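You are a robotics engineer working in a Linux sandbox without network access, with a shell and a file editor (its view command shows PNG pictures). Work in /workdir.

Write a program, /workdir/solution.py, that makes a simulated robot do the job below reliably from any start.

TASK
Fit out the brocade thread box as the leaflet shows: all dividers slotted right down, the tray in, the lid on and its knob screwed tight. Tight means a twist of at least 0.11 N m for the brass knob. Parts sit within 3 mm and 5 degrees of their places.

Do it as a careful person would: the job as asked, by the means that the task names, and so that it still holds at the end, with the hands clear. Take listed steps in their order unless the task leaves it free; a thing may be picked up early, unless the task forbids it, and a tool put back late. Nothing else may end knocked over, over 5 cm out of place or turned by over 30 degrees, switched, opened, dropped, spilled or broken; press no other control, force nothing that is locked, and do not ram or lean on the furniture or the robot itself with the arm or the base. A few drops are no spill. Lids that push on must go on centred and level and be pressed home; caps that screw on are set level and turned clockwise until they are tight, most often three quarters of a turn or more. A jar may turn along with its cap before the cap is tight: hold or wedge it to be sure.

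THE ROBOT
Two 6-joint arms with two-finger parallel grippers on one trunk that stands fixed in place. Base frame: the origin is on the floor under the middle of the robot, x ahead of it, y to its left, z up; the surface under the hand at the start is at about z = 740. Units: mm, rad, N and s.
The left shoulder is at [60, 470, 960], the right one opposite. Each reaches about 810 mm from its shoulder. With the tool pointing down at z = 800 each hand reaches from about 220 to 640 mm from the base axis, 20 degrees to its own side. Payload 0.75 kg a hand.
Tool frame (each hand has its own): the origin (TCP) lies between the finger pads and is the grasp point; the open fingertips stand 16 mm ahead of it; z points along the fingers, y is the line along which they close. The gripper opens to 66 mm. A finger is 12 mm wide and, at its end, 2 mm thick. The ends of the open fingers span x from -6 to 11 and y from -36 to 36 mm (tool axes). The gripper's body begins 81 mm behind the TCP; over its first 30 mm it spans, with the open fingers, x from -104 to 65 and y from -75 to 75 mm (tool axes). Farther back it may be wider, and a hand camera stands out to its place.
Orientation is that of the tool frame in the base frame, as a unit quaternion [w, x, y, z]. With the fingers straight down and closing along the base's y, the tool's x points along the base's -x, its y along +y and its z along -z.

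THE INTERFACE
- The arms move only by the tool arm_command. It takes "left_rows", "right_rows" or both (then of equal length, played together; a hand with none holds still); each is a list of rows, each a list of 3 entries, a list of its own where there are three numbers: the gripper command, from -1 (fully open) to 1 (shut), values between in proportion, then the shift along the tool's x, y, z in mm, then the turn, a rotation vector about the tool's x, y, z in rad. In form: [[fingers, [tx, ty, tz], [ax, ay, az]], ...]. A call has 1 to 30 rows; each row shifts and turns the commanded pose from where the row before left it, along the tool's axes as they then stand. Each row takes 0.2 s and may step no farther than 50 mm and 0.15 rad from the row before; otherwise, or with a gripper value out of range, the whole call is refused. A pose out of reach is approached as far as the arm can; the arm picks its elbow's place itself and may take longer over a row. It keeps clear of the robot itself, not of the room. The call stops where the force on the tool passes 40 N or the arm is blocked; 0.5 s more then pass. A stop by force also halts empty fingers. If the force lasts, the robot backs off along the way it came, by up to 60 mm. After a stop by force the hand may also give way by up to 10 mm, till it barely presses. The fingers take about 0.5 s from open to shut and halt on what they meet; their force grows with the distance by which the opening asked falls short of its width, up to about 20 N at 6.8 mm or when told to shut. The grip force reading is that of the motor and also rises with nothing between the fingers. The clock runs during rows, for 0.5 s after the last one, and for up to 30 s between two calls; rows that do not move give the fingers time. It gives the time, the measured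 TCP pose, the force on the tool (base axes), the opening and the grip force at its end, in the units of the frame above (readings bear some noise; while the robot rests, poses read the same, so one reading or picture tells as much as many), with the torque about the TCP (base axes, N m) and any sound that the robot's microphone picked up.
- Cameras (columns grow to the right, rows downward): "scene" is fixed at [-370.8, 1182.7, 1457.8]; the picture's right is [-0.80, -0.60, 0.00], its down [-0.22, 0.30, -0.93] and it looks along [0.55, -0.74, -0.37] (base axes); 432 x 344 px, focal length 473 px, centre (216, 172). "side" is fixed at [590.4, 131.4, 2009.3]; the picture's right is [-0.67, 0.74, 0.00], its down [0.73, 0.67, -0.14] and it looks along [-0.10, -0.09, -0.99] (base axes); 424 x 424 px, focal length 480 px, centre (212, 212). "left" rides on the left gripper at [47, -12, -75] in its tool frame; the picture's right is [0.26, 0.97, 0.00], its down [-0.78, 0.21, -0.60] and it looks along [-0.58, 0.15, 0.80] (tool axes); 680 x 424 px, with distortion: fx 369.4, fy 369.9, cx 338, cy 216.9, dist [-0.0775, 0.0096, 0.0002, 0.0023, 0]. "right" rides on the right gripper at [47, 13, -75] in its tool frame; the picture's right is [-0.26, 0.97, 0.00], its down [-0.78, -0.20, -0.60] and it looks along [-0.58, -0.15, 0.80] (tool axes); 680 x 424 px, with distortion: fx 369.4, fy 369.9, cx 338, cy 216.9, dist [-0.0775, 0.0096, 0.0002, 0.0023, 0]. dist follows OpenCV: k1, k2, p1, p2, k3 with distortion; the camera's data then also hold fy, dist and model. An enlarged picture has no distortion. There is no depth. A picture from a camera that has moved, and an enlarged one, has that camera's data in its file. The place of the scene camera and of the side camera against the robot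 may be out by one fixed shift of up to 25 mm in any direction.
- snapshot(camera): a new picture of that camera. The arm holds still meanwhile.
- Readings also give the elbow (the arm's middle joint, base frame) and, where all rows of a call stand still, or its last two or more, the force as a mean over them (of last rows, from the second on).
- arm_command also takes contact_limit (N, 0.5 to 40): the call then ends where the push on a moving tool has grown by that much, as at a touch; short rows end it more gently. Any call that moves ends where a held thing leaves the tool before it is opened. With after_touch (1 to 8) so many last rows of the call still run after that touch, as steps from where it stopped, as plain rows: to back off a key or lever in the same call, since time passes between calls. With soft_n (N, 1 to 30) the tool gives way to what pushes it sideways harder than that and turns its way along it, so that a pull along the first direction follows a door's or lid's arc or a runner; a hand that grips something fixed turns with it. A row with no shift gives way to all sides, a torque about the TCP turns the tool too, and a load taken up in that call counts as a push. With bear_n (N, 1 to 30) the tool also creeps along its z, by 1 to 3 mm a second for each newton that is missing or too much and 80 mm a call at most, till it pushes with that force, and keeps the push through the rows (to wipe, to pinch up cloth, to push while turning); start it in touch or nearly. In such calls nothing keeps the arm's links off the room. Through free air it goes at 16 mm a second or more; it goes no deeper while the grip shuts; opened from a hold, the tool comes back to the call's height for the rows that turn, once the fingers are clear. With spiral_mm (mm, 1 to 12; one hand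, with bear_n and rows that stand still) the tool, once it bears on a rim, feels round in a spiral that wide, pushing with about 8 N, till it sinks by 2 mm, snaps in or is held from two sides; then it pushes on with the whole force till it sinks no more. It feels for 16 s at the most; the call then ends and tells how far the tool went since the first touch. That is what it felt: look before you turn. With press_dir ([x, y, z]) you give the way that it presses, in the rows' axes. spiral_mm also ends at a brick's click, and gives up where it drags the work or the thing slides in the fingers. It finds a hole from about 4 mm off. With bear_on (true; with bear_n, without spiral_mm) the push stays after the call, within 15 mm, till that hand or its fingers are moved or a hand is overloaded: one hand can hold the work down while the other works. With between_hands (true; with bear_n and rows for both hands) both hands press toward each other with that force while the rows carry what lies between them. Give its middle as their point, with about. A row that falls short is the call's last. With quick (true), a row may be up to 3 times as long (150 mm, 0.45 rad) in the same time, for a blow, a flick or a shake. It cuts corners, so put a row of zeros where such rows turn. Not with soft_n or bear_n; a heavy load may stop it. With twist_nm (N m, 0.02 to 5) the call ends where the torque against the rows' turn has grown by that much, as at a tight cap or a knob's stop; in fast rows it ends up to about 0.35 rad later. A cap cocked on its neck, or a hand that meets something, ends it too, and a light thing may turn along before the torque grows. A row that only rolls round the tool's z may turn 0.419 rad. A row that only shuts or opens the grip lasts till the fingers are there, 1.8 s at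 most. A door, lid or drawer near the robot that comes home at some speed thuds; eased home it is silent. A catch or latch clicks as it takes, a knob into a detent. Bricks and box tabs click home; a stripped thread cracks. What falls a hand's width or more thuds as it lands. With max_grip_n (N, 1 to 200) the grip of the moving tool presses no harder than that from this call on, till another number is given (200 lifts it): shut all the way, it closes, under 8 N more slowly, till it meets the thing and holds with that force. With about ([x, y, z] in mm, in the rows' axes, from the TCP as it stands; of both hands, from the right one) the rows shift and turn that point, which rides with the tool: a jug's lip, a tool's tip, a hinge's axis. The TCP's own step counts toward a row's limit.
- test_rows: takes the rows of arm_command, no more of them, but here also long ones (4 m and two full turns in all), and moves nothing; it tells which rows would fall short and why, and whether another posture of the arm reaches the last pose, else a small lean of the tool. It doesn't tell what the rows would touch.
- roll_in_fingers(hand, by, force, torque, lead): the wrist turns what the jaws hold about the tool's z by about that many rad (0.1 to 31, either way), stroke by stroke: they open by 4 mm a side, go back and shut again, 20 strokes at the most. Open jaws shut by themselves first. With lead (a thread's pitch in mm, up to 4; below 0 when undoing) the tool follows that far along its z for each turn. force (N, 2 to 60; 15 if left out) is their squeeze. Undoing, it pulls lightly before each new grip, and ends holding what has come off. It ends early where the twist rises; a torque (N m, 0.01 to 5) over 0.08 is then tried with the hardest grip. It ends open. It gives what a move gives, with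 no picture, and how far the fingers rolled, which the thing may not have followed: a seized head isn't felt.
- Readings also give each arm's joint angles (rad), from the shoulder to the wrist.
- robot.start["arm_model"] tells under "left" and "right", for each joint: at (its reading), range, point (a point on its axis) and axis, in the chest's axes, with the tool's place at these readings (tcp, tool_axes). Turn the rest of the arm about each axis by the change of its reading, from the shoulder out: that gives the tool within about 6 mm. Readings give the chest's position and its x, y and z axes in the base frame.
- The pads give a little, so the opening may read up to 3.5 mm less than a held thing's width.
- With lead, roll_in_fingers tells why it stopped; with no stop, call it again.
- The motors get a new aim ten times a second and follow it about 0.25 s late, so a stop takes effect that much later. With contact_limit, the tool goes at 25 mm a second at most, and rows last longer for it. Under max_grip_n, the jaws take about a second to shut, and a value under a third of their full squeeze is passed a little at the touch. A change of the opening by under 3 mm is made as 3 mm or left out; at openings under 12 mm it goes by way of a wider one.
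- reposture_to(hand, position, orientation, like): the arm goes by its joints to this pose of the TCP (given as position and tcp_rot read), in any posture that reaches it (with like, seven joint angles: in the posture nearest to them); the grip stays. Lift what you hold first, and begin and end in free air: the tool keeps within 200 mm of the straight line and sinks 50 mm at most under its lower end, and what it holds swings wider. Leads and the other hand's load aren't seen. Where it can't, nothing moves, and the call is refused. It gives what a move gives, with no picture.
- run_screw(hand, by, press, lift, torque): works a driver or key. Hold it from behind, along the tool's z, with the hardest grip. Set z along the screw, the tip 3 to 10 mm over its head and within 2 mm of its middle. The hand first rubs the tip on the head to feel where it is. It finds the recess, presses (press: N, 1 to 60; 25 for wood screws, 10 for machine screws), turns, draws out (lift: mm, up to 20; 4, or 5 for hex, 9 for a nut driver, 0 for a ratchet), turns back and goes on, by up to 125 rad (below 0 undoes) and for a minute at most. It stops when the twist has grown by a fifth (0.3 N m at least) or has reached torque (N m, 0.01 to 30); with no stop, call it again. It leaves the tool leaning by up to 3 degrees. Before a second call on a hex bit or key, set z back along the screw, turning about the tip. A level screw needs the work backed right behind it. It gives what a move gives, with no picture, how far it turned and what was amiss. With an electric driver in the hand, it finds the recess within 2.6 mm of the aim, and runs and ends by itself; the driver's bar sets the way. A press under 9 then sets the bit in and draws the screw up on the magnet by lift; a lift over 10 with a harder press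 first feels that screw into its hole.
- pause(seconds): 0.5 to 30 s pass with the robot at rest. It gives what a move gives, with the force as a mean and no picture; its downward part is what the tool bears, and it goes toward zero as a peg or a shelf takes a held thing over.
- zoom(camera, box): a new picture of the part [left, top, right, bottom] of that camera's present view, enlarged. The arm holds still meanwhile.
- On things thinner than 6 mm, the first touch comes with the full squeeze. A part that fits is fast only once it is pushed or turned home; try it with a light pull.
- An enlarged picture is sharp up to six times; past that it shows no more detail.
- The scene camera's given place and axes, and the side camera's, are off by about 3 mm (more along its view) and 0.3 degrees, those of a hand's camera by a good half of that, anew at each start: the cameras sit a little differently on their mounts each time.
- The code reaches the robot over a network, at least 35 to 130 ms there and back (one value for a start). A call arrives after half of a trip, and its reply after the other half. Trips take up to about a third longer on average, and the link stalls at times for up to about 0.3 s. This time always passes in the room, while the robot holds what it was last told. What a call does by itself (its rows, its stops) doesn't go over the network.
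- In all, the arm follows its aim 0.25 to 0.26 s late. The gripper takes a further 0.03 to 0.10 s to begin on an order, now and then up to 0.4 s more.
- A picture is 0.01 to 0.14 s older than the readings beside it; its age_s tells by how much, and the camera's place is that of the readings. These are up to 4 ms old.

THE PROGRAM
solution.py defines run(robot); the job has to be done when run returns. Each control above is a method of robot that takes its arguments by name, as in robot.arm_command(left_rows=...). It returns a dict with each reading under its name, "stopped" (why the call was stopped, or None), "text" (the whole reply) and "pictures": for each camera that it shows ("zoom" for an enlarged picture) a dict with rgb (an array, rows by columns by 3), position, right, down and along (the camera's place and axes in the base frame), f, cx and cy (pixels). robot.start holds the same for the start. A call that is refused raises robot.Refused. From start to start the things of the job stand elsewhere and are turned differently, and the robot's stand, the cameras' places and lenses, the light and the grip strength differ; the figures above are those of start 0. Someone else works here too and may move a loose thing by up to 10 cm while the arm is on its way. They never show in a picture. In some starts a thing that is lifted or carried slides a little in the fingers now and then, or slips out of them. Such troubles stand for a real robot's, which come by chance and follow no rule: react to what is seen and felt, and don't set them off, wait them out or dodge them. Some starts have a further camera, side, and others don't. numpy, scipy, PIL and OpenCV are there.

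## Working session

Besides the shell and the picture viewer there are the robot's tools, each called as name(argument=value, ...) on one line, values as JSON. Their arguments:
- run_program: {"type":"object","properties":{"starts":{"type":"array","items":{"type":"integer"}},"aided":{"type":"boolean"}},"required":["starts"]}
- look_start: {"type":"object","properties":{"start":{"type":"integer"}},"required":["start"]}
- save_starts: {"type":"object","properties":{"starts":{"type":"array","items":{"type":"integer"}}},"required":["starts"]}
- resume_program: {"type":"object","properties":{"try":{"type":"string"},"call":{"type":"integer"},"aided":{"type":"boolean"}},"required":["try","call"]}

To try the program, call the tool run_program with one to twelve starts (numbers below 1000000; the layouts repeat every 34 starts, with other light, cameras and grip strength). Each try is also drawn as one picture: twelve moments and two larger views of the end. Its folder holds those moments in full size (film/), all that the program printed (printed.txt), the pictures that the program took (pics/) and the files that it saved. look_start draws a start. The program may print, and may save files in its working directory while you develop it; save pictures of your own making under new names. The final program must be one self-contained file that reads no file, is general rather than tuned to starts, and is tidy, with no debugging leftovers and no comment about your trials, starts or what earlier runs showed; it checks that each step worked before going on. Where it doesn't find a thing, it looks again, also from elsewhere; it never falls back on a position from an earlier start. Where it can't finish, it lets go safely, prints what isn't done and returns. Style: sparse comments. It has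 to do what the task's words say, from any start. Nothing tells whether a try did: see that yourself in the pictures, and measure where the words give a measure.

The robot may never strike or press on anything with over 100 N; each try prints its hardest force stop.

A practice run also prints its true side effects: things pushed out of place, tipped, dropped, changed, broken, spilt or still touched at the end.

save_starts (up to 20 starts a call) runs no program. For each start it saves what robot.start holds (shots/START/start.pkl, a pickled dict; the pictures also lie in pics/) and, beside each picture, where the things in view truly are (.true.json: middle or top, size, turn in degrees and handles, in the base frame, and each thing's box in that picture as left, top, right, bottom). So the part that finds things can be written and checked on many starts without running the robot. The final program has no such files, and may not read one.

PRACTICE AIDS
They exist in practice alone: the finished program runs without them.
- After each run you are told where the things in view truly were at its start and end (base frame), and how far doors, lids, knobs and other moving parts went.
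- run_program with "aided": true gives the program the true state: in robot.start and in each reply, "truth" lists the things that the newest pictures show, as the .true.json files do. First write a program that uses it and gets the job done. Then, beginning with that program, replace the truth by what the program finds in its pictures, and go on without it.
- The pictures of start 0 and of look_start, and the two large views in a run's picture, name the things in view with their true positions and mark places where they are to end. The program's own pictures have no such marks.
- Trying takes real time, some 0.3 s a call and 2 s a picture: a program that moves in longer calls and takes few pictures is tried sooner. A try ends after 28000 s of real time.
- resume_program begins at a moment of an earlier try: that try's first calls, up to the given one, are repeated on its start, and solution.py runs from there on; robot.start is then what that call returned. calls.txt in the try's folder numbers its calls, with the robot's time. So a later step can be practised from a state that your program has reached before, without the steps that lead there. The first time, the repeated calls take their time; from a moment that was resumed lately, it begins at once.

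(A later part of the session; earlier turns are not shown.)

View /tmp/m.png

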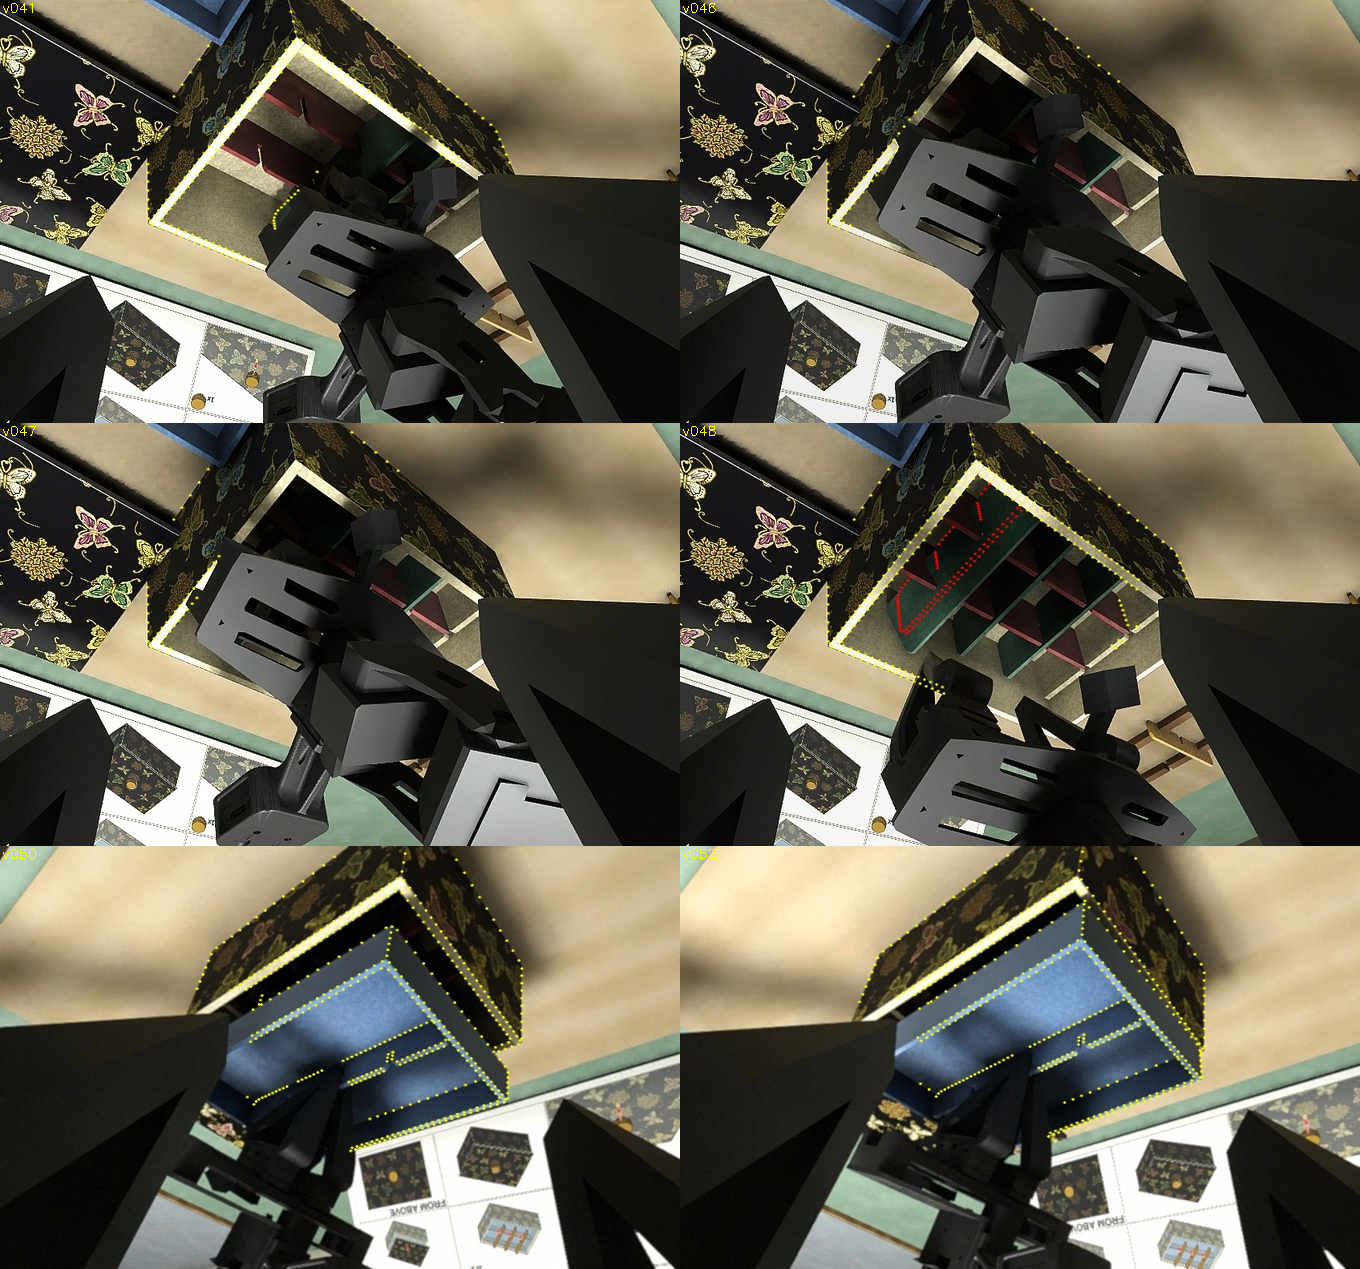

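```bash
cd /workdir && ls && wc -l src/*.py && cat src/a_geom.py src/b_shapes.py
```

```text
__pycache__
begin.py
exp.py
exp2.py
lib0.py
mk.sh
pics
runs
shots
solution.py
src
src_v1
start0
tools
  103 src/a_geom.py
  183 src/b_shapes.py
  220 src/c_vision.py
  234 src/d_arm.py
  118 src/e_cell.py
  249 src/f_job.py
 1107 total
"""Fits out the brocade thread box: dividers, tray, lid and knob, in the leaflet's order."""
from copy import copy
from itertools import product

import cv2
import numpy as np
from scipy.optimize import least_squares
from scipy.spatial.transform import Rotation

UP = np.array([0., 0., 1.])
HANDS = ('left', 'right')


# ---------------------------------------------------------------- geometry

def unit(v):
    v = np.asarray(v, float)
    return v / np.maximum(np.linalg.norm(v, axis=-1, keepdims=True), 1e-9)


def wrap(angle, period=2 * np.pi):
    return (angle + period / 2) % period - period / 2


def rot(v):
    return cv2.Rodrigues(np.asarray(v, float))[0]


def rotvec(R):
    return Rotation.from_matrix(R).as_rotvec()


def square(axes):
    """The rotation whose columns are nearest to these three axes."""
    u, _, v = np.linalg.svd(np.array(axes, float).T)
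    return u @ v


def pose(p=(0, 0, 0), R=None):
    T = np.eye(4)
    T[:3, 3] = p
    if R is not None:
        T[:3, :3] = R
    return T


def turned(p, yaw):
    return pose(p, rot([0, 0, yaw]))


def inv(T):
    return pose(-T[:3, :3].T @ T[:3, 3], T[:3, :3].T)


def apply(T, P):
    return np.asarray(P, float) @ T[:3, :3].T + T[:3, 3]


def yaw_of(T):
    return np.arctan2(T[1, 0], T[0, 0])


def tilt_of(T):
    return np.degrees(np.arccos(np.clip(T[2, 2], -1, 1)))


def nudge(T, d):
    """T shifted by d[:3] and turned by d[3:], both in its own axes."""
    return T @ pose(d[:3], rot(d[3:]))


def offset(A, B):
    """The d for which nudge(A, d) is B."""
    D = inv(A) @ B
    return np.r_[D[:3, 3], rotvec(D[:3, :3])]


def raised(T, dz):
    return pose((0, 0, dz)) @ T


def between(A, B, s):
    R = A[:3, :3]
    return pose(A[:3, 3] + s * (B[:3, 3] - A[:3, 3]), R @ rot(s * rotvec(R.T @ B[:3, :3])))


def pointing(yaw, lean=0., tip=0.):
    """Tool axes for fingers that point down and lean toward yaw; tip leans them along their closing line."""
    return rot([0, 0, yaw]) @ np.diag([-1., 1., -1.]) @ rot([0, -lean, 0]) @ rot([tip, 0, 0])


def spread(mm, deg):
    """Covariance of a pose from its standard deviations."""
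    return np.diag(np.r_[np.ones(3) * mm, np.radians(np.ones(3) * deg)] ** 2)



def carried(cov, M):
    """The covariance of T @ M, given that of T."""
    A = np.zeros((6, 6))
    A[:3, :3] = A[3:, 3:] = M[:3, :3].T
    A[:3, 3:] = M[:3, :3].T @ np.cross(np.eye(3), M[:3, 3]).T
    return A @ cov @ A.T

# ---------------------------------------------------------------- the parts

BOX = np.array([200., 140., 78.])
WALL, FLOOR, LEDGE, LINER = 5., 4., 44., 5.
TRAY = np.array([188., 128., 26.])
TRAY_WALL, TRAY_FLOOR, SPINE_TOP = 3., 3., 25.
CARD, SLOT, MOUTH, CORNER = 3., 3.8, 2.5, 4.
LID, PLUG, STUD = np.array([206., 146., 10.]), 5., 10.
KNOB, NECK = (26., 18.), 5.
RAIL, RAILS_AT, RACK_SLOTS = (12., 320., 12.), (-38., 38.), np.arange(-140., 141., 40.)
LONG_AT, CROSS_AT = (-21.5, 21.5), (-47., 0., 47.)
BRIGHT = unit([1, 1, 1])
HUES = {'long': unit([1, -.7, -.3]), 'cross': unit([-1, .6, .4]), 'low': unit([.7, .3, -1]), 'tray': unit([-1, 0, 1])}


class Shape:
    """Edges of a part as points, each with the two faces that meet there, and the blocks that hide them."""

    def __init__(self, hue=None, creases=.5):
        self.hue, self.creases, self.rows, self.blocks = hue, creases, [], []

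    def edge(self, a, b, n1, n2, convex=True, key=None, step=4., weight=1., tinted=True):
        a, b, n1, n2 = (np.array(v, float) for v in (a, b, n1, n2))
        t = unit(b - a)
        into = unit(np.cross(n1, t))
        into *= np.sign(into @ n2) * (-1 if convex else 1)
        n = max(1, int(np.linalg.norm(b - a) / step + .47))
        key = np.zeros(3) if key is None else key
        hue = self.hue if tinted and self.hue is not None else np.zeros(3)
        for s in (np.arange(n) + .5) / n:
            self.rows.append(np.r_[a + s * (b - a), t, n1, n2, into, key, hue, weight])

    def ring(self, hx, hy, z, n1, outward, **more):
        for sx, sy in ((1, 0), (-1, 0), (0, 1), (0, -1)):
            c, d = np.array([sx * hx, sy * hy, z]), np.array([abs(sy) * hx, abs(sx) * hy, 0])
            self.edge(c - d, c + d, n1, (sx * outward, sy * outward, 0), **more)

    def posts(self, hx, hy, z0, z1, convex=True, **more):
        s = 1 if convex else -1
        for sx in (-1, 1):
            for sy in (-1, 1):
                self.edge((sx * hx, sy * hy, z0), (sx * hx, sy * hy, z1), (s * sx, 0, 0), (0, s * sy, 0), convex, **more)

    def drum(self, r, z0, z1, weight=1., sides=24):
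        ring = [rot([0, 0, 2 * np.pi * i / sides])[:, 0] for i in range(sides)]
        for a, b, c in zip(ring, ring[1:] + ring[:1], ring[2:] + ring[:2]):
            self.edge(r * a + z1 * UP, r * b + z1 * UP, UP, unit(a + b), weight=weight)
            self.edge(r * a + z0 * UP, r * b + z0 * UP, -UP, unit(a + b), weight=weight / 2)
            self.edge(r * b + z0 * UP, r * b + z1 * UP, unit(a + b), unit(b + c), step=2., weight=weight)
        self.block((-.7 * r, -.7 * r, z0), (.7 * r, .7 * r, z1))

    def block(self, lo, hi):
        self.blocks.append(np.sort([lo, hi], axis=0))

    def shell(self, size, wall, floor):
        hx, hy, h = size[0] / 2, size[1] / 2, size[2]
        self.block((-hx, -hy, 0), (hx, hy, floor))
        for s in (-1, 1):
            self.block((s * hx, -hy, 0), (s * (hx - wall), hy, h))
            self.block((-hx, s * hy, 0), (hx, s * (hy - wall), h))

    def card(self, length, z0, z1, slots, depth, corner):
        """An upright card along x; slots are cut from above if depth > 0, else from below."""
        h = length / 2

        def side(z, d):
            line = [(-h + corner, z)]
            for x in slots if d else ():
                m = np.sign(d) * MOUTH
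                line += [(x - SLOT / 2 - MOUTH, z), (x - SLOT / 2, z - m), (x - SLOT / 2, z - d),
                         (x + SLOT / 2, z - d), (x + SLOT / 2, z - m), (x + SLOT / 2 + MOUTH, z)]
            return line + [(h - corner, z)]
        loop = (side(z0, min(depth, 0)) + [(h, z0 + corner), (h, z1 - corner)]
                + side(z1, max(depth, 0))[::-1] + [(-h, z1 - corner), (-h, z0 + corner)])
        for (xa, za), (xb, zb) in zip(loop, loop[1:] + loop[:1]):
            if np.hypot(xb - xa, zb - za) < 4.5:
                continue
            n = unit([zb - za, 0, xa - xb])
            for s in (-1, 1):
                y = s * CARD / 2
                self.edge((xa, y, za), (xb, y, zb), n, (0, s, 0), key=BRIGHT if n[2] > .9 else None,
                          step=4. if abs(n[2]) > .9 else 2.5)
        self.block((-h, -CARD / 2, z0), (h, CARD / 2, z1))

    def done(self):
        r = np.array(self.rows)
        self.points, self.tangents, self.n1, self.n2, self.into, self.keys, self.hues = np.split(r[:, :21], 7, axis=1)
        self.weights = r[:, 21]
        self.blocks = np.array(self.blocks, float)
        lo, hi = self.points.min(0), self.points.max(0)
        self.corners = np.array([(x, y, z) for x in (lo[0], hi[0]) for y in (lo[1], hi[1]) for z in (lo[2], hi[2])])
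        return self


def box_shape():
    s = Shape()
    hx, hy, h = BOX[0] / 2, BOX[1] / 2, BOX[2]
    ix, iy = hx - WALL, hy - WALL
    s.ring(hx, hy, h, UP, 1, key=BRIGHT, step=5.)
    s.ring(ix, iy, h, UP, -1, key=BRIGHT, step=5.)
    s.ring(hx, hy, 0, -UP, 1, step=10., weight=.5)
    s.posts(hx, hy, 0, h, step=8.)
    s.shell(BOX, WALL, FLOOR)
    for e in (-1, 1):
        x = e * (ix - LINER)
        cuts = (-iy - SLOT / 2,) + LONG_AT + (iy + SLOT / 2,)
        for a, b in zip(cuts, cuts[1:]):
            s.edge((x, a + 5, LEDGE), (x, b - 5, LEDGE), UP, (-e, 0, 0), key=BRIGHT, step=6.)
            s.edge((e * ix, a + 5, LEDGE), (e * ix, b - 5, LEDGE), UP, (-e, 0, 0), False, key=BRIGHT, step=6.)
            s.block((x, a + SLOT / 2, 0), (e * ix, b - SLOT / 2, LEDGE))
        for y in LONG_AT:
            for d in (-1, 1):
                s.edge((x, y + d * SLOT / 2, FLOOR + 6), (x, y + d * SLOT / 2, LEDGE - 4), (-e, 0, 0), (0, -d, 0), step=5.)
    return s.done()


def tray_shape():
    s = Shape(HUES['tray'])
    hx, hy, h = TRAY[0] / 2, TRAY[1] / 2, TRAY[2]
    s.ring(hx, hy, h, UP, 1, key=BRIGHT, step=5.)
    s.ring(hx - TRAY_WALL, hy - TRAY_WALL, h, UP, -1, key=BRIGHT, step=5.)
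    s.ring(hx - TRAY_WALL, hy - TRAY_WALL, TRAY_FLOOR, UP, -1, convex=False, key=BRIGHT, step=8., weight=.7)
    s.ring(hx, hy, 0, -UP, 1, step=8., weight=.7, tinted=False)
    s.posts(hx, hy, 0, h, tinted=False)
    s.shell(TRAY, TRAY_WALL, TRAY_FLOOR)
    s.card(TRAY[0] - 2 * TRAY_WALL, TRAY_FLOOR, SPINE_TOP, CROSS_AT, 11., CORNER)
    return s.done()


def lid_shape():
    s = Shape(-BRIGHT, creases=0.)
    hx, hy = LID[0] / 2 - .4, LID[1] / 2 - .4
    s.ring(hx, hy, LID[2] - .4, UP, 1, step=5.)
    s.ring(hx, hy, PLUG + .4, -UP, 1, step=5.)
    s.block((-hx, -hy, PLUG), (hx, hy, LID[2]))
    return s.done()


def knob_shape():
    s = Shape(creases=0.)
    s.drum(KNOB[0] / 2, NECK, KNOB[1] - 1.5)
    return s.done()


def rack_shape():
    s = Shape(-BRIGHT)
    ends = np.r_[-RAIL[1] / 2, np.repeat(RACK_SLOTS, 2) + np.tile([-2, 2], len(RACK_SLOTS)), RAIL[1] / 2]
    w, h = RAIL[0] / 2, RAIL[2]
    for x, (a, b) in product(RAILS_AT, ends.reshape(-1, 2)):
        for e, y in ((-1, a), (1, b)):
            s.edge((x + e * w, a, h), (x + e * w, b, h), UP, (e, 0, 0), key=BRIGHT, step=7.)
            s.edge((x + e * w, a, 0), (x + e * w, b, 0), -UP, (e, 0, 0), step=12., weight=.4)
            if abs(y) == RAIL[1] / 2:
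                s.edge((x - w, y, h), (x + w, y, h), UP, (0, e, 0), key=BRIGHT, step=2.)
        s.block((x - w, a, 0), (x + w, b, h))
    return s.done()


def fingers_shape():
    """The outline of the open fingertips as their own hand's camera sees it, in the tool's frame."""
    s = Shape(-BRIGHT)
    for e in (-1, 1):
        s.edge((8, 33 * e, 15.85), (0, 33 * e, 15.9), (0, -e, 0), UP, step=.7)
        s.edge((8.65, 35 * e, 14), (15.45, 50 * e, -20), (1, 0, .3), (-.5, e, .5), step=2.4)
    s.block((-6, -36, 0), (-5, -35, 1))
    return s.done()


def divider_shape(kind):
    s = Shape(HUES[kind])
    length, height, slots, depth = DIVIDERS[kind]
    s.card(length, 0., height, slots, depth, CORNER)
    return s.done()


DIVIDERS = {'long': (189., 40., CROSS_AT, 20.), 'cross': (129., 40., LONG_AT, -20.), 'low': (121., 22., (0.,), -11.)}
SHAPES = {'fingers': fingers_shape(), 'box': box_shape(), 'tray': tray_shape(), 'lid': lid_shape(), 'knob': knob_shape(),
          'rack': rack_shape(), **{kind: divider_shape(kind) for kind in DIVIDERS}}

# The solid parts of a hand that holds something thin, in the tool's frame.
GRIPPER = np.array([[(-9, -9, -8), (11, 9, 17)], [(-16, -22, -40), (20, 22, -8)], [(-32, -48, -81), (40, 48, -40)],
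                    [(-104, -75, -220), (65, 75, -81)]], float)
```

```bash
cd /workdir && cat src/c_vision.py src/d_arm.py
```

```text
# ---------------------------------------------------------------- vision

# What the left hand's fingers cover of its own camera's view, at unit distance; the right hand is its mirror image.
OPEN_FINGERS = ([(-1.1, -.28), (-.29, -.35), (-.28, -.2), (-.74, .7), (-1.1, .7)],
                [(.3, -.19), (1.1, .2), (1.1, .7), (.4, .7), (.25, -.08)])
SHUT_FINGERS = ([(.02, -.26), (-.62, -.14), (-.78, .3), (-1., .7), (1.1, .7), (.86, .1), (.48, .03)],)


class View:
    """A picture with its camera's pose T; hidden marks the pixels that the hand's own fingers cover."""

    def __init__(self, pic):
        self.rgb = np.asarray(pic['rgb'], np.float32)
        self.h, self.w = self.rgb.shape[:2]
        self.f = np.array([pic['f'], pic.get('fy', pic['f'])], float)
        self.c = np.array([pic['cx'], pic['cy']], float) - .5
        self.dist = np.array(pic.get('dist', np.zeros(5)), float)
        self.T = pose(pic['position'], square([pic['right'], pic['down'], pic['along']]))
        self.hidden = np.zeros((self.h, self.w), np.uint8)
        self.smooth = cv2.GaussianBlur(self.rgb, (0, 0), .7)
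        self.maps = {}

    def hide_fingers(self, hand, opening):
        for outline in (OPEN_FINGERS if opening > 8 else ()) + (SHUT_FINGERS if opening < 60 else ()):
            corners = np.array(outline) * [100 if hand == 'left' else -100, 100]
            cv2.fillPoly(self.hidden, [np.int32(self.pixels(np.c_[corners, np.full(len(corners), 100.)]))], 1)

    def pixels(self, C):
        """Pixels of points given in the camera's frame."""
        n = np.clip(C[..., :2] / np.maximum(C[..., 2:], 1.), -1.8, 1.8)
        if self.dist.any():
            k1, k2, p1, p2, k3 = self.dist
            x, y = n[..., 0], n[..., 1]
            r = x * x + y * y
            n = np.stack([x * k + 2 * p1 * x * y + p2 * (r + 2 * x * x), y * k + p1 * (r + 2 * y * y) + 2 * p2 * x * y], -1)
        return n * self.f + self.c

    def project(self, P):
        return self.pixels(apply(inv(self.T), P))

    def on_plane(self, uv, z):
        K = np.array([[self.f[0], 0, self.c[0]], [0, self.f[1], self.c[1]], [0, 0, 1]])
        n = cv2.undistortPoints(np.asarray(uv, float).reshape(-1, 1, 2), K, self.dist)[:, 0]
        d = np.c_[n, np.ones(len(n))] @ self.T[:3, :3].T
        return self.T[:3, 3] + d * ((z - self.T[2, 3]) / np.minimum(d[:, 2:], -1e-3))

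    def clear(self, uv, margin=3):
        x, y = np.round(uv[..., 0]).astype(int), np.round(uv[..., 1]).astype(int)
        ok = (x >= margin) & (x < self.w - margin) & (y >= margin) & (y < self.h - margin)
        return ok & (self.hidden[np.clip(y, 0, self.h - 1), np.clip(x, 0, self.w - 1)] == 0)


def blocked(eye, P, blocks, slack=.4):
    """Which of the points P lie behind one of the blocks, seen from eye."""
    d = eye - P
    d = np.where(np.abs(d) < 1e-9, 1e-9, d)[:, None]
    a, b = (blocks[:, 0] + slack - P[:, None]) / d, (blocks[:, 1] - slack - P[:, None]) / d
    near, far = np.minimum(a, b).max(2), np.maximum(a, b).min(2)
    return ((near < far) & (far > 0) & (near < 1)).any(1)


class Edges:
    """The edge points of a shape at pose T that a view should show; others are (blocks, pose) that may hide them."""

    def __init__(self, view, shape, T, others=()):
        eye = apply(inv(T), view.T[:3, 3])
        M = inv(view.T) @ T
        look = unit(eye - shape.points)
        c1, c2 = (shape.n1 * look).sum(1), (shape.n2 * look).sum(1)
        C = apply(M, shape.points)
        ok = (np.maximum(c1, c2) > 0) & (C[:, 2] > 20) & view.clear(view.pixels(C))
        ok &= np.abs((shape.tangents * look).sum(1)) < .97
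        if not shape.creases:
            ok &= np.minimum(c1, c2) <= 0
        ok &= ~blocked(eye, shape.points, shape.blocks)
        for blocks, U in others:
            ok &= ~blocked(apply(inv(U), view.T[:3, 3]), apply(inv(U) @ T, shape.points), blocks)
        P, c1, c2 = shape.points[ok], c1[ok], c2[ok]
        self.view, self.points, self.weights = view, P, shape.weights[ok]

        def px(Q):
            return view.pixels(apply(M, Q))
        self.uv = px(P)
        self.along = unit(px(P + .1 * shape.tangents[ok]) - self.uv)
        normal = self.along[:, ::-1] * [1, -1]
        # Normals point toward the first face if it shows, else toward the part.
        toward = np.where((c1 > 0)[:, None], shape.into[ok], -shape.n1[ok])
        self.normal = normal * np.where((normal * (px(P + .1 * toward) - self.uv)).sum(1) < 0, -1, 1)[:, None]
        crease = (c1 > 0) & (c2 > 0)
        self.keys = np.where(crease[:, None], shape.keys[ok], shape.hues[ok])
        self.weights = self.weights * np.where(crease & ~shape.keys[ok].any(1), shape.creases, 1.)
        moves = [np.broadcast_to(e, P.shape) for e in np.eye(3)] + [np.cross(e, P) for e in np.eye(3)]
        self.J = np.stack([((px(P + 1e-3 * m) - self.uv) * self.normal).sum(1) * 1e3 for m in moves], 1)

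    def profiles(self, reach):
        """Edge strength along each normal, -reach to reach pixels: on a scale up to 1, and as plain slope."""
        steps = np.arange(-reach - 1, reach + 2)
        at = (self.uv[:, None] + steps[:, None] * self.normal[:, None]).astype(np.float32)
        line = 0
        for k in (-3, -1.5, 0, 1.5, 3):
            m = at + (k * self.along[:, None]).astype(np.float32)
            line = line + cv2.remap(self.view.smooth, m[..., 0], m[..., 1], cv2.INTER_LINEAR, borderMode=cv2.BORDER_REPLICATE) / 5
        slope = line[:, 2:] - line[:, :-2]
        g = slope / (line[:, 1:-1] + 25)
        size = np.linalg.norm(g, axis=2)
        lean = (g * self.keys[:, None]).sum(2)
        size = np.where(self.keys.any(1)[:, None], np.clip(4 * lean, 0, size), size)
        size *= self.view.clear(at[:, 1:-1], 1)
        return size ** 2 / (size ** 2 + .12 ** 2), np.linalg.norm(slope, axis=2) * (size > .06)


class Fit:
    def __init__(self, T, cov, score=0., count=0):
        self.T, self.cov, self.score, self.count = T, cov, score, count

    def good(self, score=.5, count=40):
        return self.score >= score and self.count >= count


def peaks(slope):
    """Local maxima of the profiles, with their fractional offsets."""
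    a, b, c = slope[:, :-2], slope[:, 1:-1], slope[:, 2:]
    top = (b > a) & (b >= c) & (b > 0)
    return np.pad(top, ((0, 0), (1, 1))), np.pad(np.clip(.5 * (a - c) / np.minimum(a - 2 * b + c, -1e-6), -.5, .5), ((0, 0), (1, 1)))


def vote(sets, centre, cov, rng):
    """The pose step, drawn from about centre, that puts most edge points on edges."""
    J = np.vstack([e.J for e in sets])
    w = np.concatenate([e.weights for e in sets])
    reach = int(np.clip(np.percentile(np.abs(J @ centre) + 3 * np.sqrt(((J @ cov) * J).sum(1)), 90), 5, 70))
    got = [e.profiles(reach) for e in sets]
    marks = np.pad(np.vstack([s * peaks(p)[0] for s, p in got]), ((0, 0), (12, 12)))
    rows, info = np.arange(len(J)), np.linalg.inv(cov)
    mean, now = centre, cov
    for _ in range(9):
        blur = float(np.clip(.35 * np.median(np.sqrt(((J @ now) * J).sum(1))), .9, 5))
        field = marks.copy()
        for k in range(1, int(2.5 * blur) + 1):
            near = np.exp(-.5 * (k / blur) ** 2) * marks
            field[:, k:] = np.maximum(field[:, k:], near[:, :-k])
            field[:, :-k] = np.maximum(field[:, :-k], near[:, k:])
        D = mean + rng.standard_normal((700, 6)) @ np.linalg.cholesky(now).T
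        at = np.clip(np.rint(D @ J.T).astype(int) + reach + 12, 0, field.shape[1] - 1)
        score = field[rows, at] @ w / w.sum() - .002 * (((D - centre) @ info) * (D - centre)).sum(1)
        best = D[np.argsort(-score)[:35]]
        mean, now = best.mean(0), 1.3 * np.cov(best.T) + .05 * now
    return mean


def fit(views, shape, T0, cov, others=(), tries=2):
    """Fits a shape's pose to the views, given that it lies at T0 with that covariance."""
    rng = np.random.default_rng(0)
    best, info = Fit(T0, cov), np.linalg.inv(cov)

    def edges(T):
        sets = [Edges(v, shape, T, others) for v in views]
        return [e for e in sets if len(e.uv)]
    for _ in range(tries):
        T = T0
        for scale in (1., .15):
            sets = edges(T)
            if sum(len(e.uv) for e in sets) < 12:
                return best
            T = nudge(T, vote(sets, np.zeros(6), cov * scale, rng))
        result = None
        for gate in (3., 2., 1.5, 1.2, 1.2):
            sets = edges(T)
            if not sets:
                break
            J = np.vstack([e.J for e in sets])
            w = np.concatenate([e.weights for e in sets])
            strength, slope = (np.vstack(x) for x in zip(*[e.profiles(5) for e in sets]))
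            top, frac = peaks(slope)
            where = np.arange(-5, 6) + frac
            scale = np.concatenate([np.full(len(e.uv), np.clip(e.view.f[0] / 900, 1, 1.6)) for e in sets])[:, None]
            merit = top * strength * np.exp(-.5 * (where / (gate * scale)) ** 2)
            rows, k = np.arange(len(J)), merit.argmax(1)
            miss, merit = where[rows, k], merit[rows, k]
            W = w * merit / 1.5 ** 2
            H = (J.T * W) @ J + info
            T = nudge(T, np.linalg.solve(H, J.T @ (W * miss) + info @ offset(T, T0)))
            result = Fit(T, np.linalg.inv(H), float(w @ merit / w.sum()), int((merit > .3).sum()))
        if result and result.score > best.score:
            best = result
        if best.score > .75:
            break
    return best


def edge_maps(view, slack):
    """Edge strength in eight directions, widened by slack pixels."""
    if slack not in view.maps:
        log = np.log(view.smooth + 25)
        gx, gy = cv2.Sobel(log, -1, 1, 0) / 4, cv2.Sobel(log, -1, 0, 1) / 4
        full = np.sqrt((gx * gx + gy * gy).sum(2)) + 1e-6
        maps = []
        for a in np.arange(8) * np.pi / 8:
            g = np.linalg.norm(gx * np.float32(np.cos(a)) + gy * np.float32(np.sin(a)), axis=2)
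            m = (g * g / (g * g + .15 ** 2) * (g > .95 * full) * (view.hidden == 0)).astype(np.float32)
            m = cv2.dilate(cv2.blur(m, (3, 3)), np.ones((slack, slack), np.uint8))
            m = cv2.GaussianBlur(m, (0, 0), slack / 3)
            maps.append(m - .7 * cv2.blur(m, (8 * slack, 8 * slack)))
        view.maps[slack] = np.array(maps)
    return view.maps[slack]


def sweep(view, shape, T, shifts, slack=5):
    """How well the shape's edges meet the picture's, for T moved by each of the shifts."""
    e = Edges(view, shape, T)
    if len(e.uv) < 12:
        return np.full(len(shifts), -1.)
    keep = slice(None, None, max(1, len(e.uv) // 100))
    uv = view.project(apply(T, e.points[keep])[None] + np.asarray(shifts)[:, None])
    way = np.rint(np.arctan2(e.normal[keep, 1], e.normal[keep, 0]) * 8 / np.pi).astype(int) % 8
    x, y = np.clip(np.rint(uv[..., 0]).astype(int), 0, view.w - 1), np.clip(np.rint(uv[..., 1]).astype(int), 0, view.h - 1)
    return (edge_maps(view, slack)[way, y, x] * view.clear(uv)) @ e.weights[keep] / e.weights[keep].sum()



# ---------------------------------------------------------------- the arms

JOINTS = [0, 1, 3, 4, 5, 6]
FRICTION = np.array([3, 15, -10, 5, 6, 3]) * 1e-3
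REACH, HAND, OPEN = 597., 200., 66.
# Likely size of the unknowns: six joint offsets, four joints' bend under weight, the camera's shift and turn.
ERRORS = np.r_[np.radians([.7, .7, .9, 2., 1.3, 3.5, .4, .4, .4, .4]), .4, .4, .4, np.radians([.2, .2, .2])]


class Trouble(Exception):
    """A step didn't work."""


class Arm:
    """Poses are true ones: the readings corrected by the errors that calibration finds."""

    def __init__(self, robot, name):
        start, model = robot.start, robot.start['arm_model'][name]
        chest = pose(start['chest position'], square(start['chest axes']))
        self.robot, self.name = robot, name
        self.side = 1 if name == 'left' else -1
        self.zero, self.limits = (np.array(model[k], float)[JOINTS] for k in ('at', 'range'))
        self.points = apply(chest, np.array(model['point'])[JOINTS])
        self.axes = unit(np.array(model['axis'])[JOINTS] @ chest[:3, :3].T)
        self.shoulder = self.points[1]
        self.home = chest @ pose(model['tcp'], square(model['tool_axes']))
        self.errors = np.zeros(len(ERRORS))
        self.q, self.goal, self.aim = self.zero, self.zero, self.home
        self.droop = np.zeros(6)
        self.width = OPEN
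        self.read(start)
        self.lens = View(start['pictures'][name])
        self.mount = self.stated_mount = inv(self.chain(self.q)[0]) @ self.lens.T

    def chain(self, q):
        """The tool's pose as it would be read at these joint angles, and its Jacobian."""
        R, p, J = np.eye(3), np.zeros(3), np.zeros((6, 6))
        for i, (point, axis) in enumerate(zip(self.points, self.axes)):
            J[i, :3], J[i, 3:] = R @ point + p, R @ axis
            R = R @ rot(axis * (q[i] - self.zero[i]))
            p = J[i, :3] - R @ point
        T = pose(p, R) @ self.home
        J[:, :3] = np.cross(J[:, 3:], T[:3, 3] - J[:, :3])
        return T, J.T

    def solve(self, T, q):
        for _ in range(40):
            F, J = self.chain(q)
            miss = np.r_[T[:3, 3] - F[:3, 3], HAND * rotvec(T[:3, :3] @ F[:3, :3].T)]
            if np.abs(miss).max() < .01:
                return q
            J[3:] *= HAND
            step = np.linalg.solve(J.T @ J + 4 * np.eye(6), J.T @ miss)
            q = q + step * min(1, .4 / np.abs(step).max())
        return None

    def bend(self, q, errors=None):
        errors = self.errors if errors is None else errors
        return errors[:6] + np.r_[0, errors[6:10] * self.chain(q)[1][2, 1:5] / [500, 300, 200, 200], 0]

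    def tool(self, q=None, errors=None):
        q = self.q if q is None else q
        return self.chain(q + self.bend(q, errors))[0]

    @property
    def T(self):
        return self.tool()

    def camera(self, q, errors=None):
        return nudge(self.tool(q, errors) @ self.mount, (self.errors if errors is None else errors)[10:])

    def stretch(self, T):
        """How far the wrist is from the shoulder, plus what the shoulder's limit costs when the wrist is low."""
        out = T[..., :3, 3] - HAND * T[..., :3, 2] - self.shoulder
        return np.linalg.norm(out, axis=-1) + np.clip(3 - out[..., 2] / 4.2, 0, 30)

    def strain(self, T, lift):
        """How ill it suits the arm to be at these poses and as much above them; infinite where it can't."""
        far = np.maximum(self.stretch(T), self.stretch(raised(T, lift)))
        out = T[..., :2, 3] - self.shoulder[:2]
        twist = np.degrees(np.abs(wrap(np.arctan2(-T[..., 0, 1], T[..., 1, 1]) - np.arctan2(out[..., 1], out[..., 0]))))
        return np.where((far < REACH - 2) & (twist < 125), np.maximum(far - 555, 0) ** 2 / 80 + twist / 16, np.inf)

    def joints(self, T, near=None):
        """The joint readings at which the tool is at T, or None."""
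        if self.stretch(T) > REACH + 6:
            return None
        if near is None:
            out = T[:3, 3] - HAND * T[:3, 2] - self.shoulder
            waist = -np.arctan2(out[1], out[0])
            near = np.array([waist, .4, 1.2, 0, 1.3, wrap(waist + np.arctan2(-T[0, 1], T[1, 1]))])
        q = self.solve(T, near)
        if q is None:
            return None
        q = q - self.bend(q - self.bend(q))
        q[5] = wrap(q[5])
        fine = (q > self.limits[:, 0] + .01).all() and (q < self.limits[:, 1] - .01).all()
        return q if fine and q[2] > .2 and q[4] > .3 and abs(q[3]) < 1.9 else None

    def drawn_in(self, T, margin=8.):
        """T, moved level toward the shoulder as far as is needed to reach it."""
        inward = unit((self.shoulder - T[:3, 3] + HAND * T[:3, 2]) * [1, 1, 0])
        for _ in range(4):
            T = pose(inward * max(self.stretch(T) - REACH + margin, 0)) @ T
        return T

    def read(self, reply):
        w, x, y, z = reply[self.name + '_tcp_rot']
        T = pose(reply[self.name + '_position'], Rotation.from_quat([x, y, z, w]).as_matrix())
        coarse = np.array(reply[self.name + '_joint angles'], float)[JOINTS]
        q = self.solve(T, coarse)
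        self.q = coarse if q is None else q
        self.opening, self.force = reply[self.name + '_opening'], np.array(reply[self.name + '_force'])

    def rebase(self):
        """Takes the present pose as the commanded one, after a call that the robot has cut short or steered itself."""
        self.goal, self.aim = self.q, self.chain(self.q)[0]

    def rows(self, rows, **options):
        grip = 1 - 2 * self.width / OPEN
        rows = [[grip, np.asarray(d[:3], float).tolist(), np.asarray(d[3:], float).tolist()] for d in rows]
        reply = self.robot.arm_command(**{self.name + '_rows': rows}, **options)
        self.read(reply)
        return reply

    def follow(self, path, **options):
        """Runs through these joint readings, one a row. Returns why it was stopped, if it was."""
        poses = [self.aim]
        for q in path:
            A, B = poses[-1], self.chain(q - self.droop)[0]
            d = offset(A, B)
            n = int(max(np.linalg.norm(d[:3]) / 49, np.linalg.norm(d[3:]) / .148)) + 1
            poses += [between(A, B, (i + 1) / n) for i in range(n)]
        rows = [offset(A, B) for A, B in zip(poses, poses[1:])]
        self.goal, self.aim = path[-1], poses[-1]
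        for i in range(0, len(rows), 30):
            stopped = self.rows(rows[i:i + 30], **options)['stopped']
            if stopped:
                self.rebase()
                return stopped
        return None

    def travel(self, *poses):
        """Goes through free air, by the joints, by way of these poses."""
        path = [self.goal]
        for T in poses:
            a, b = path[-1], self.joints(T)
            if b is None:
                raise Trouble(f'the {self.name} arm has no posture for a pose')
            marks = [self.chain(a + s * (b - a))[0] for s in np.linspace(0, 1, 9)]
            steps = np.array([offset(A, B) for A, B in zip(marks, marks[1:])])
            n = int(8 * max(np.linalg.norm(steps[:, :3], axis=1).max() / 32, np.linalg.norm(steps[:, 3:], axis=1).max() / .11)) + 2
            s = np.arange(1, n + 1) / n
            path += [a + t * (b - a) for t in s - np.sin(2 * np.pi * s) / 20]
        stopped = self.follow(path[1:] + path[-1:])
        if stopped:
            raise Trouble(f'the {self.name} arm was stopped: {stopped}')

    def line(self, T, pace):
        A = self.tool(self.goal)
        d = offset(A, T)
        n = int(max(np.linalg.norm(d[:3]), 200 * np.linalg.norm(d[3:])) / pace) + 1
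        path = [self.goal]
        for i in range(n):
            path.append(self.joints(between(A, T, (i + 1) / n), path[-1]))
            if path[-1] is None:
                raise Trouble(f'a pose is beyond the reach of the {self.name} arm')
        return path[1:]

    def glide(self, T, pace=10., shake=1., rest=8, **options):
        """Goes straight to T. A tremble about as large as the joints' friction keeps them from lagging."""
        path = self.line(T, pace)
        sizes = np.r_[np.full(len(path), shake), np.linspace(1.2, .7, rest) * shake]
        path += path[-1:] * rest
        path = [q + FRICTION * size * (-1) ** (i // 2) for i, (q, size) in enumerate(zip(path, sizes))] + path[-1:]
        return self.follow(path, **options)

    def settle(self, T, pace=10., within=1., tries=3):
        """Glides to T in free air and learns how far the joints droop there."""
        for i in range(tries):
            stopped = self.glide(T, pace, 1.2)
            if stopped:
                raise Trouble(f'the {self.name} arm was stopped: {stopped}')
            miss = pose(-T[:3, 3]) @ self.T @ pose(R=T[:3, :3].T)
            good = max(np.hypot(*miss[:2, 3]), abs(miss[2, 3]) / 2, 120 * np.linalg.norm(rotvec(miss[:3, :3]))) < within
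            self.droop = self.droop + (self.q - self.goal) * (.25 if good else .85 if i == 0 else .55)
            if good:
                break

    def grip(self, width, **options):
        self.width = width
        self.rows([np.zeros(6)], **options)

    def pause(self, seconds):
        self.read(self.robot.pause(seconds=seconds))

    def look(self, points=None):
        """A picture from this hand, enlarged about the points if there are any."""
        if points is None:
            return self.view(self.robot.snapshot(camera=self.name))
        uv = self.lens.pixels(apply(inv(self.camera(self.q)), points))
        size = np.array([self.lens.w, self.lens.h])
        half = size / 2 * np.clip(((uv.max(0) - uv.min(0) + 30) / size).max(), .2, 1)
        middle = np.clip((uv.max(0) + uv.min(0)) / 2, half, size - half)
        return self.view(self.robot.zoom(camera=self.name, box=np.r_[middle - half, middle + half].tolist()))

    def view(self, reply):
        view = View(next(iter(reply['pictures'].values())))
        q = self.solve(view.T @ inv(self.stated_mount), self.q)
        view.q = self.q = self.q if q is None else q
        view.T = self.camera(view.q)
        view.hide_fingers(self.name, self.opening)
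        return view

    def find_mount(self, views):
        """Learns from the fingertips in its pictures how the camera truly sits on the hand."""
        views = [copy(v) for v in views]
        for v in views:
            v.T, v.hidden = self.stated_mount, np.zeros_like(v.hidden)
        found = fit(views, SHAPES['fingers'], pose(), carried(spread(2., .17), inv(self.stated_mount)), tries=3)
        if found.good(.5):
            self.mount = inv(found.T) @ self.stated_mount

    def viewpoint(self, target, azimuth, elevation, distance, roll=0.):
        """The tool pose from which the camera sees the target just beyond the fingers; azimuth is that of the sight line."""
        R = pointing(azimuth, np.radians(67) - elevation)
        ray = rot([0, 0, azimuth]) @ [np.cos(elevation), 0, -np.sin(elevation)]
        R = rot(ray * roll) @ R
        return pose(target - distance * ray - R @ self.mount[:3, 3], R)

    def bearing(self, p):
        return np.arctan2(p[1] - self.shoulder[1], p[0] - self.shoulder[0])
```

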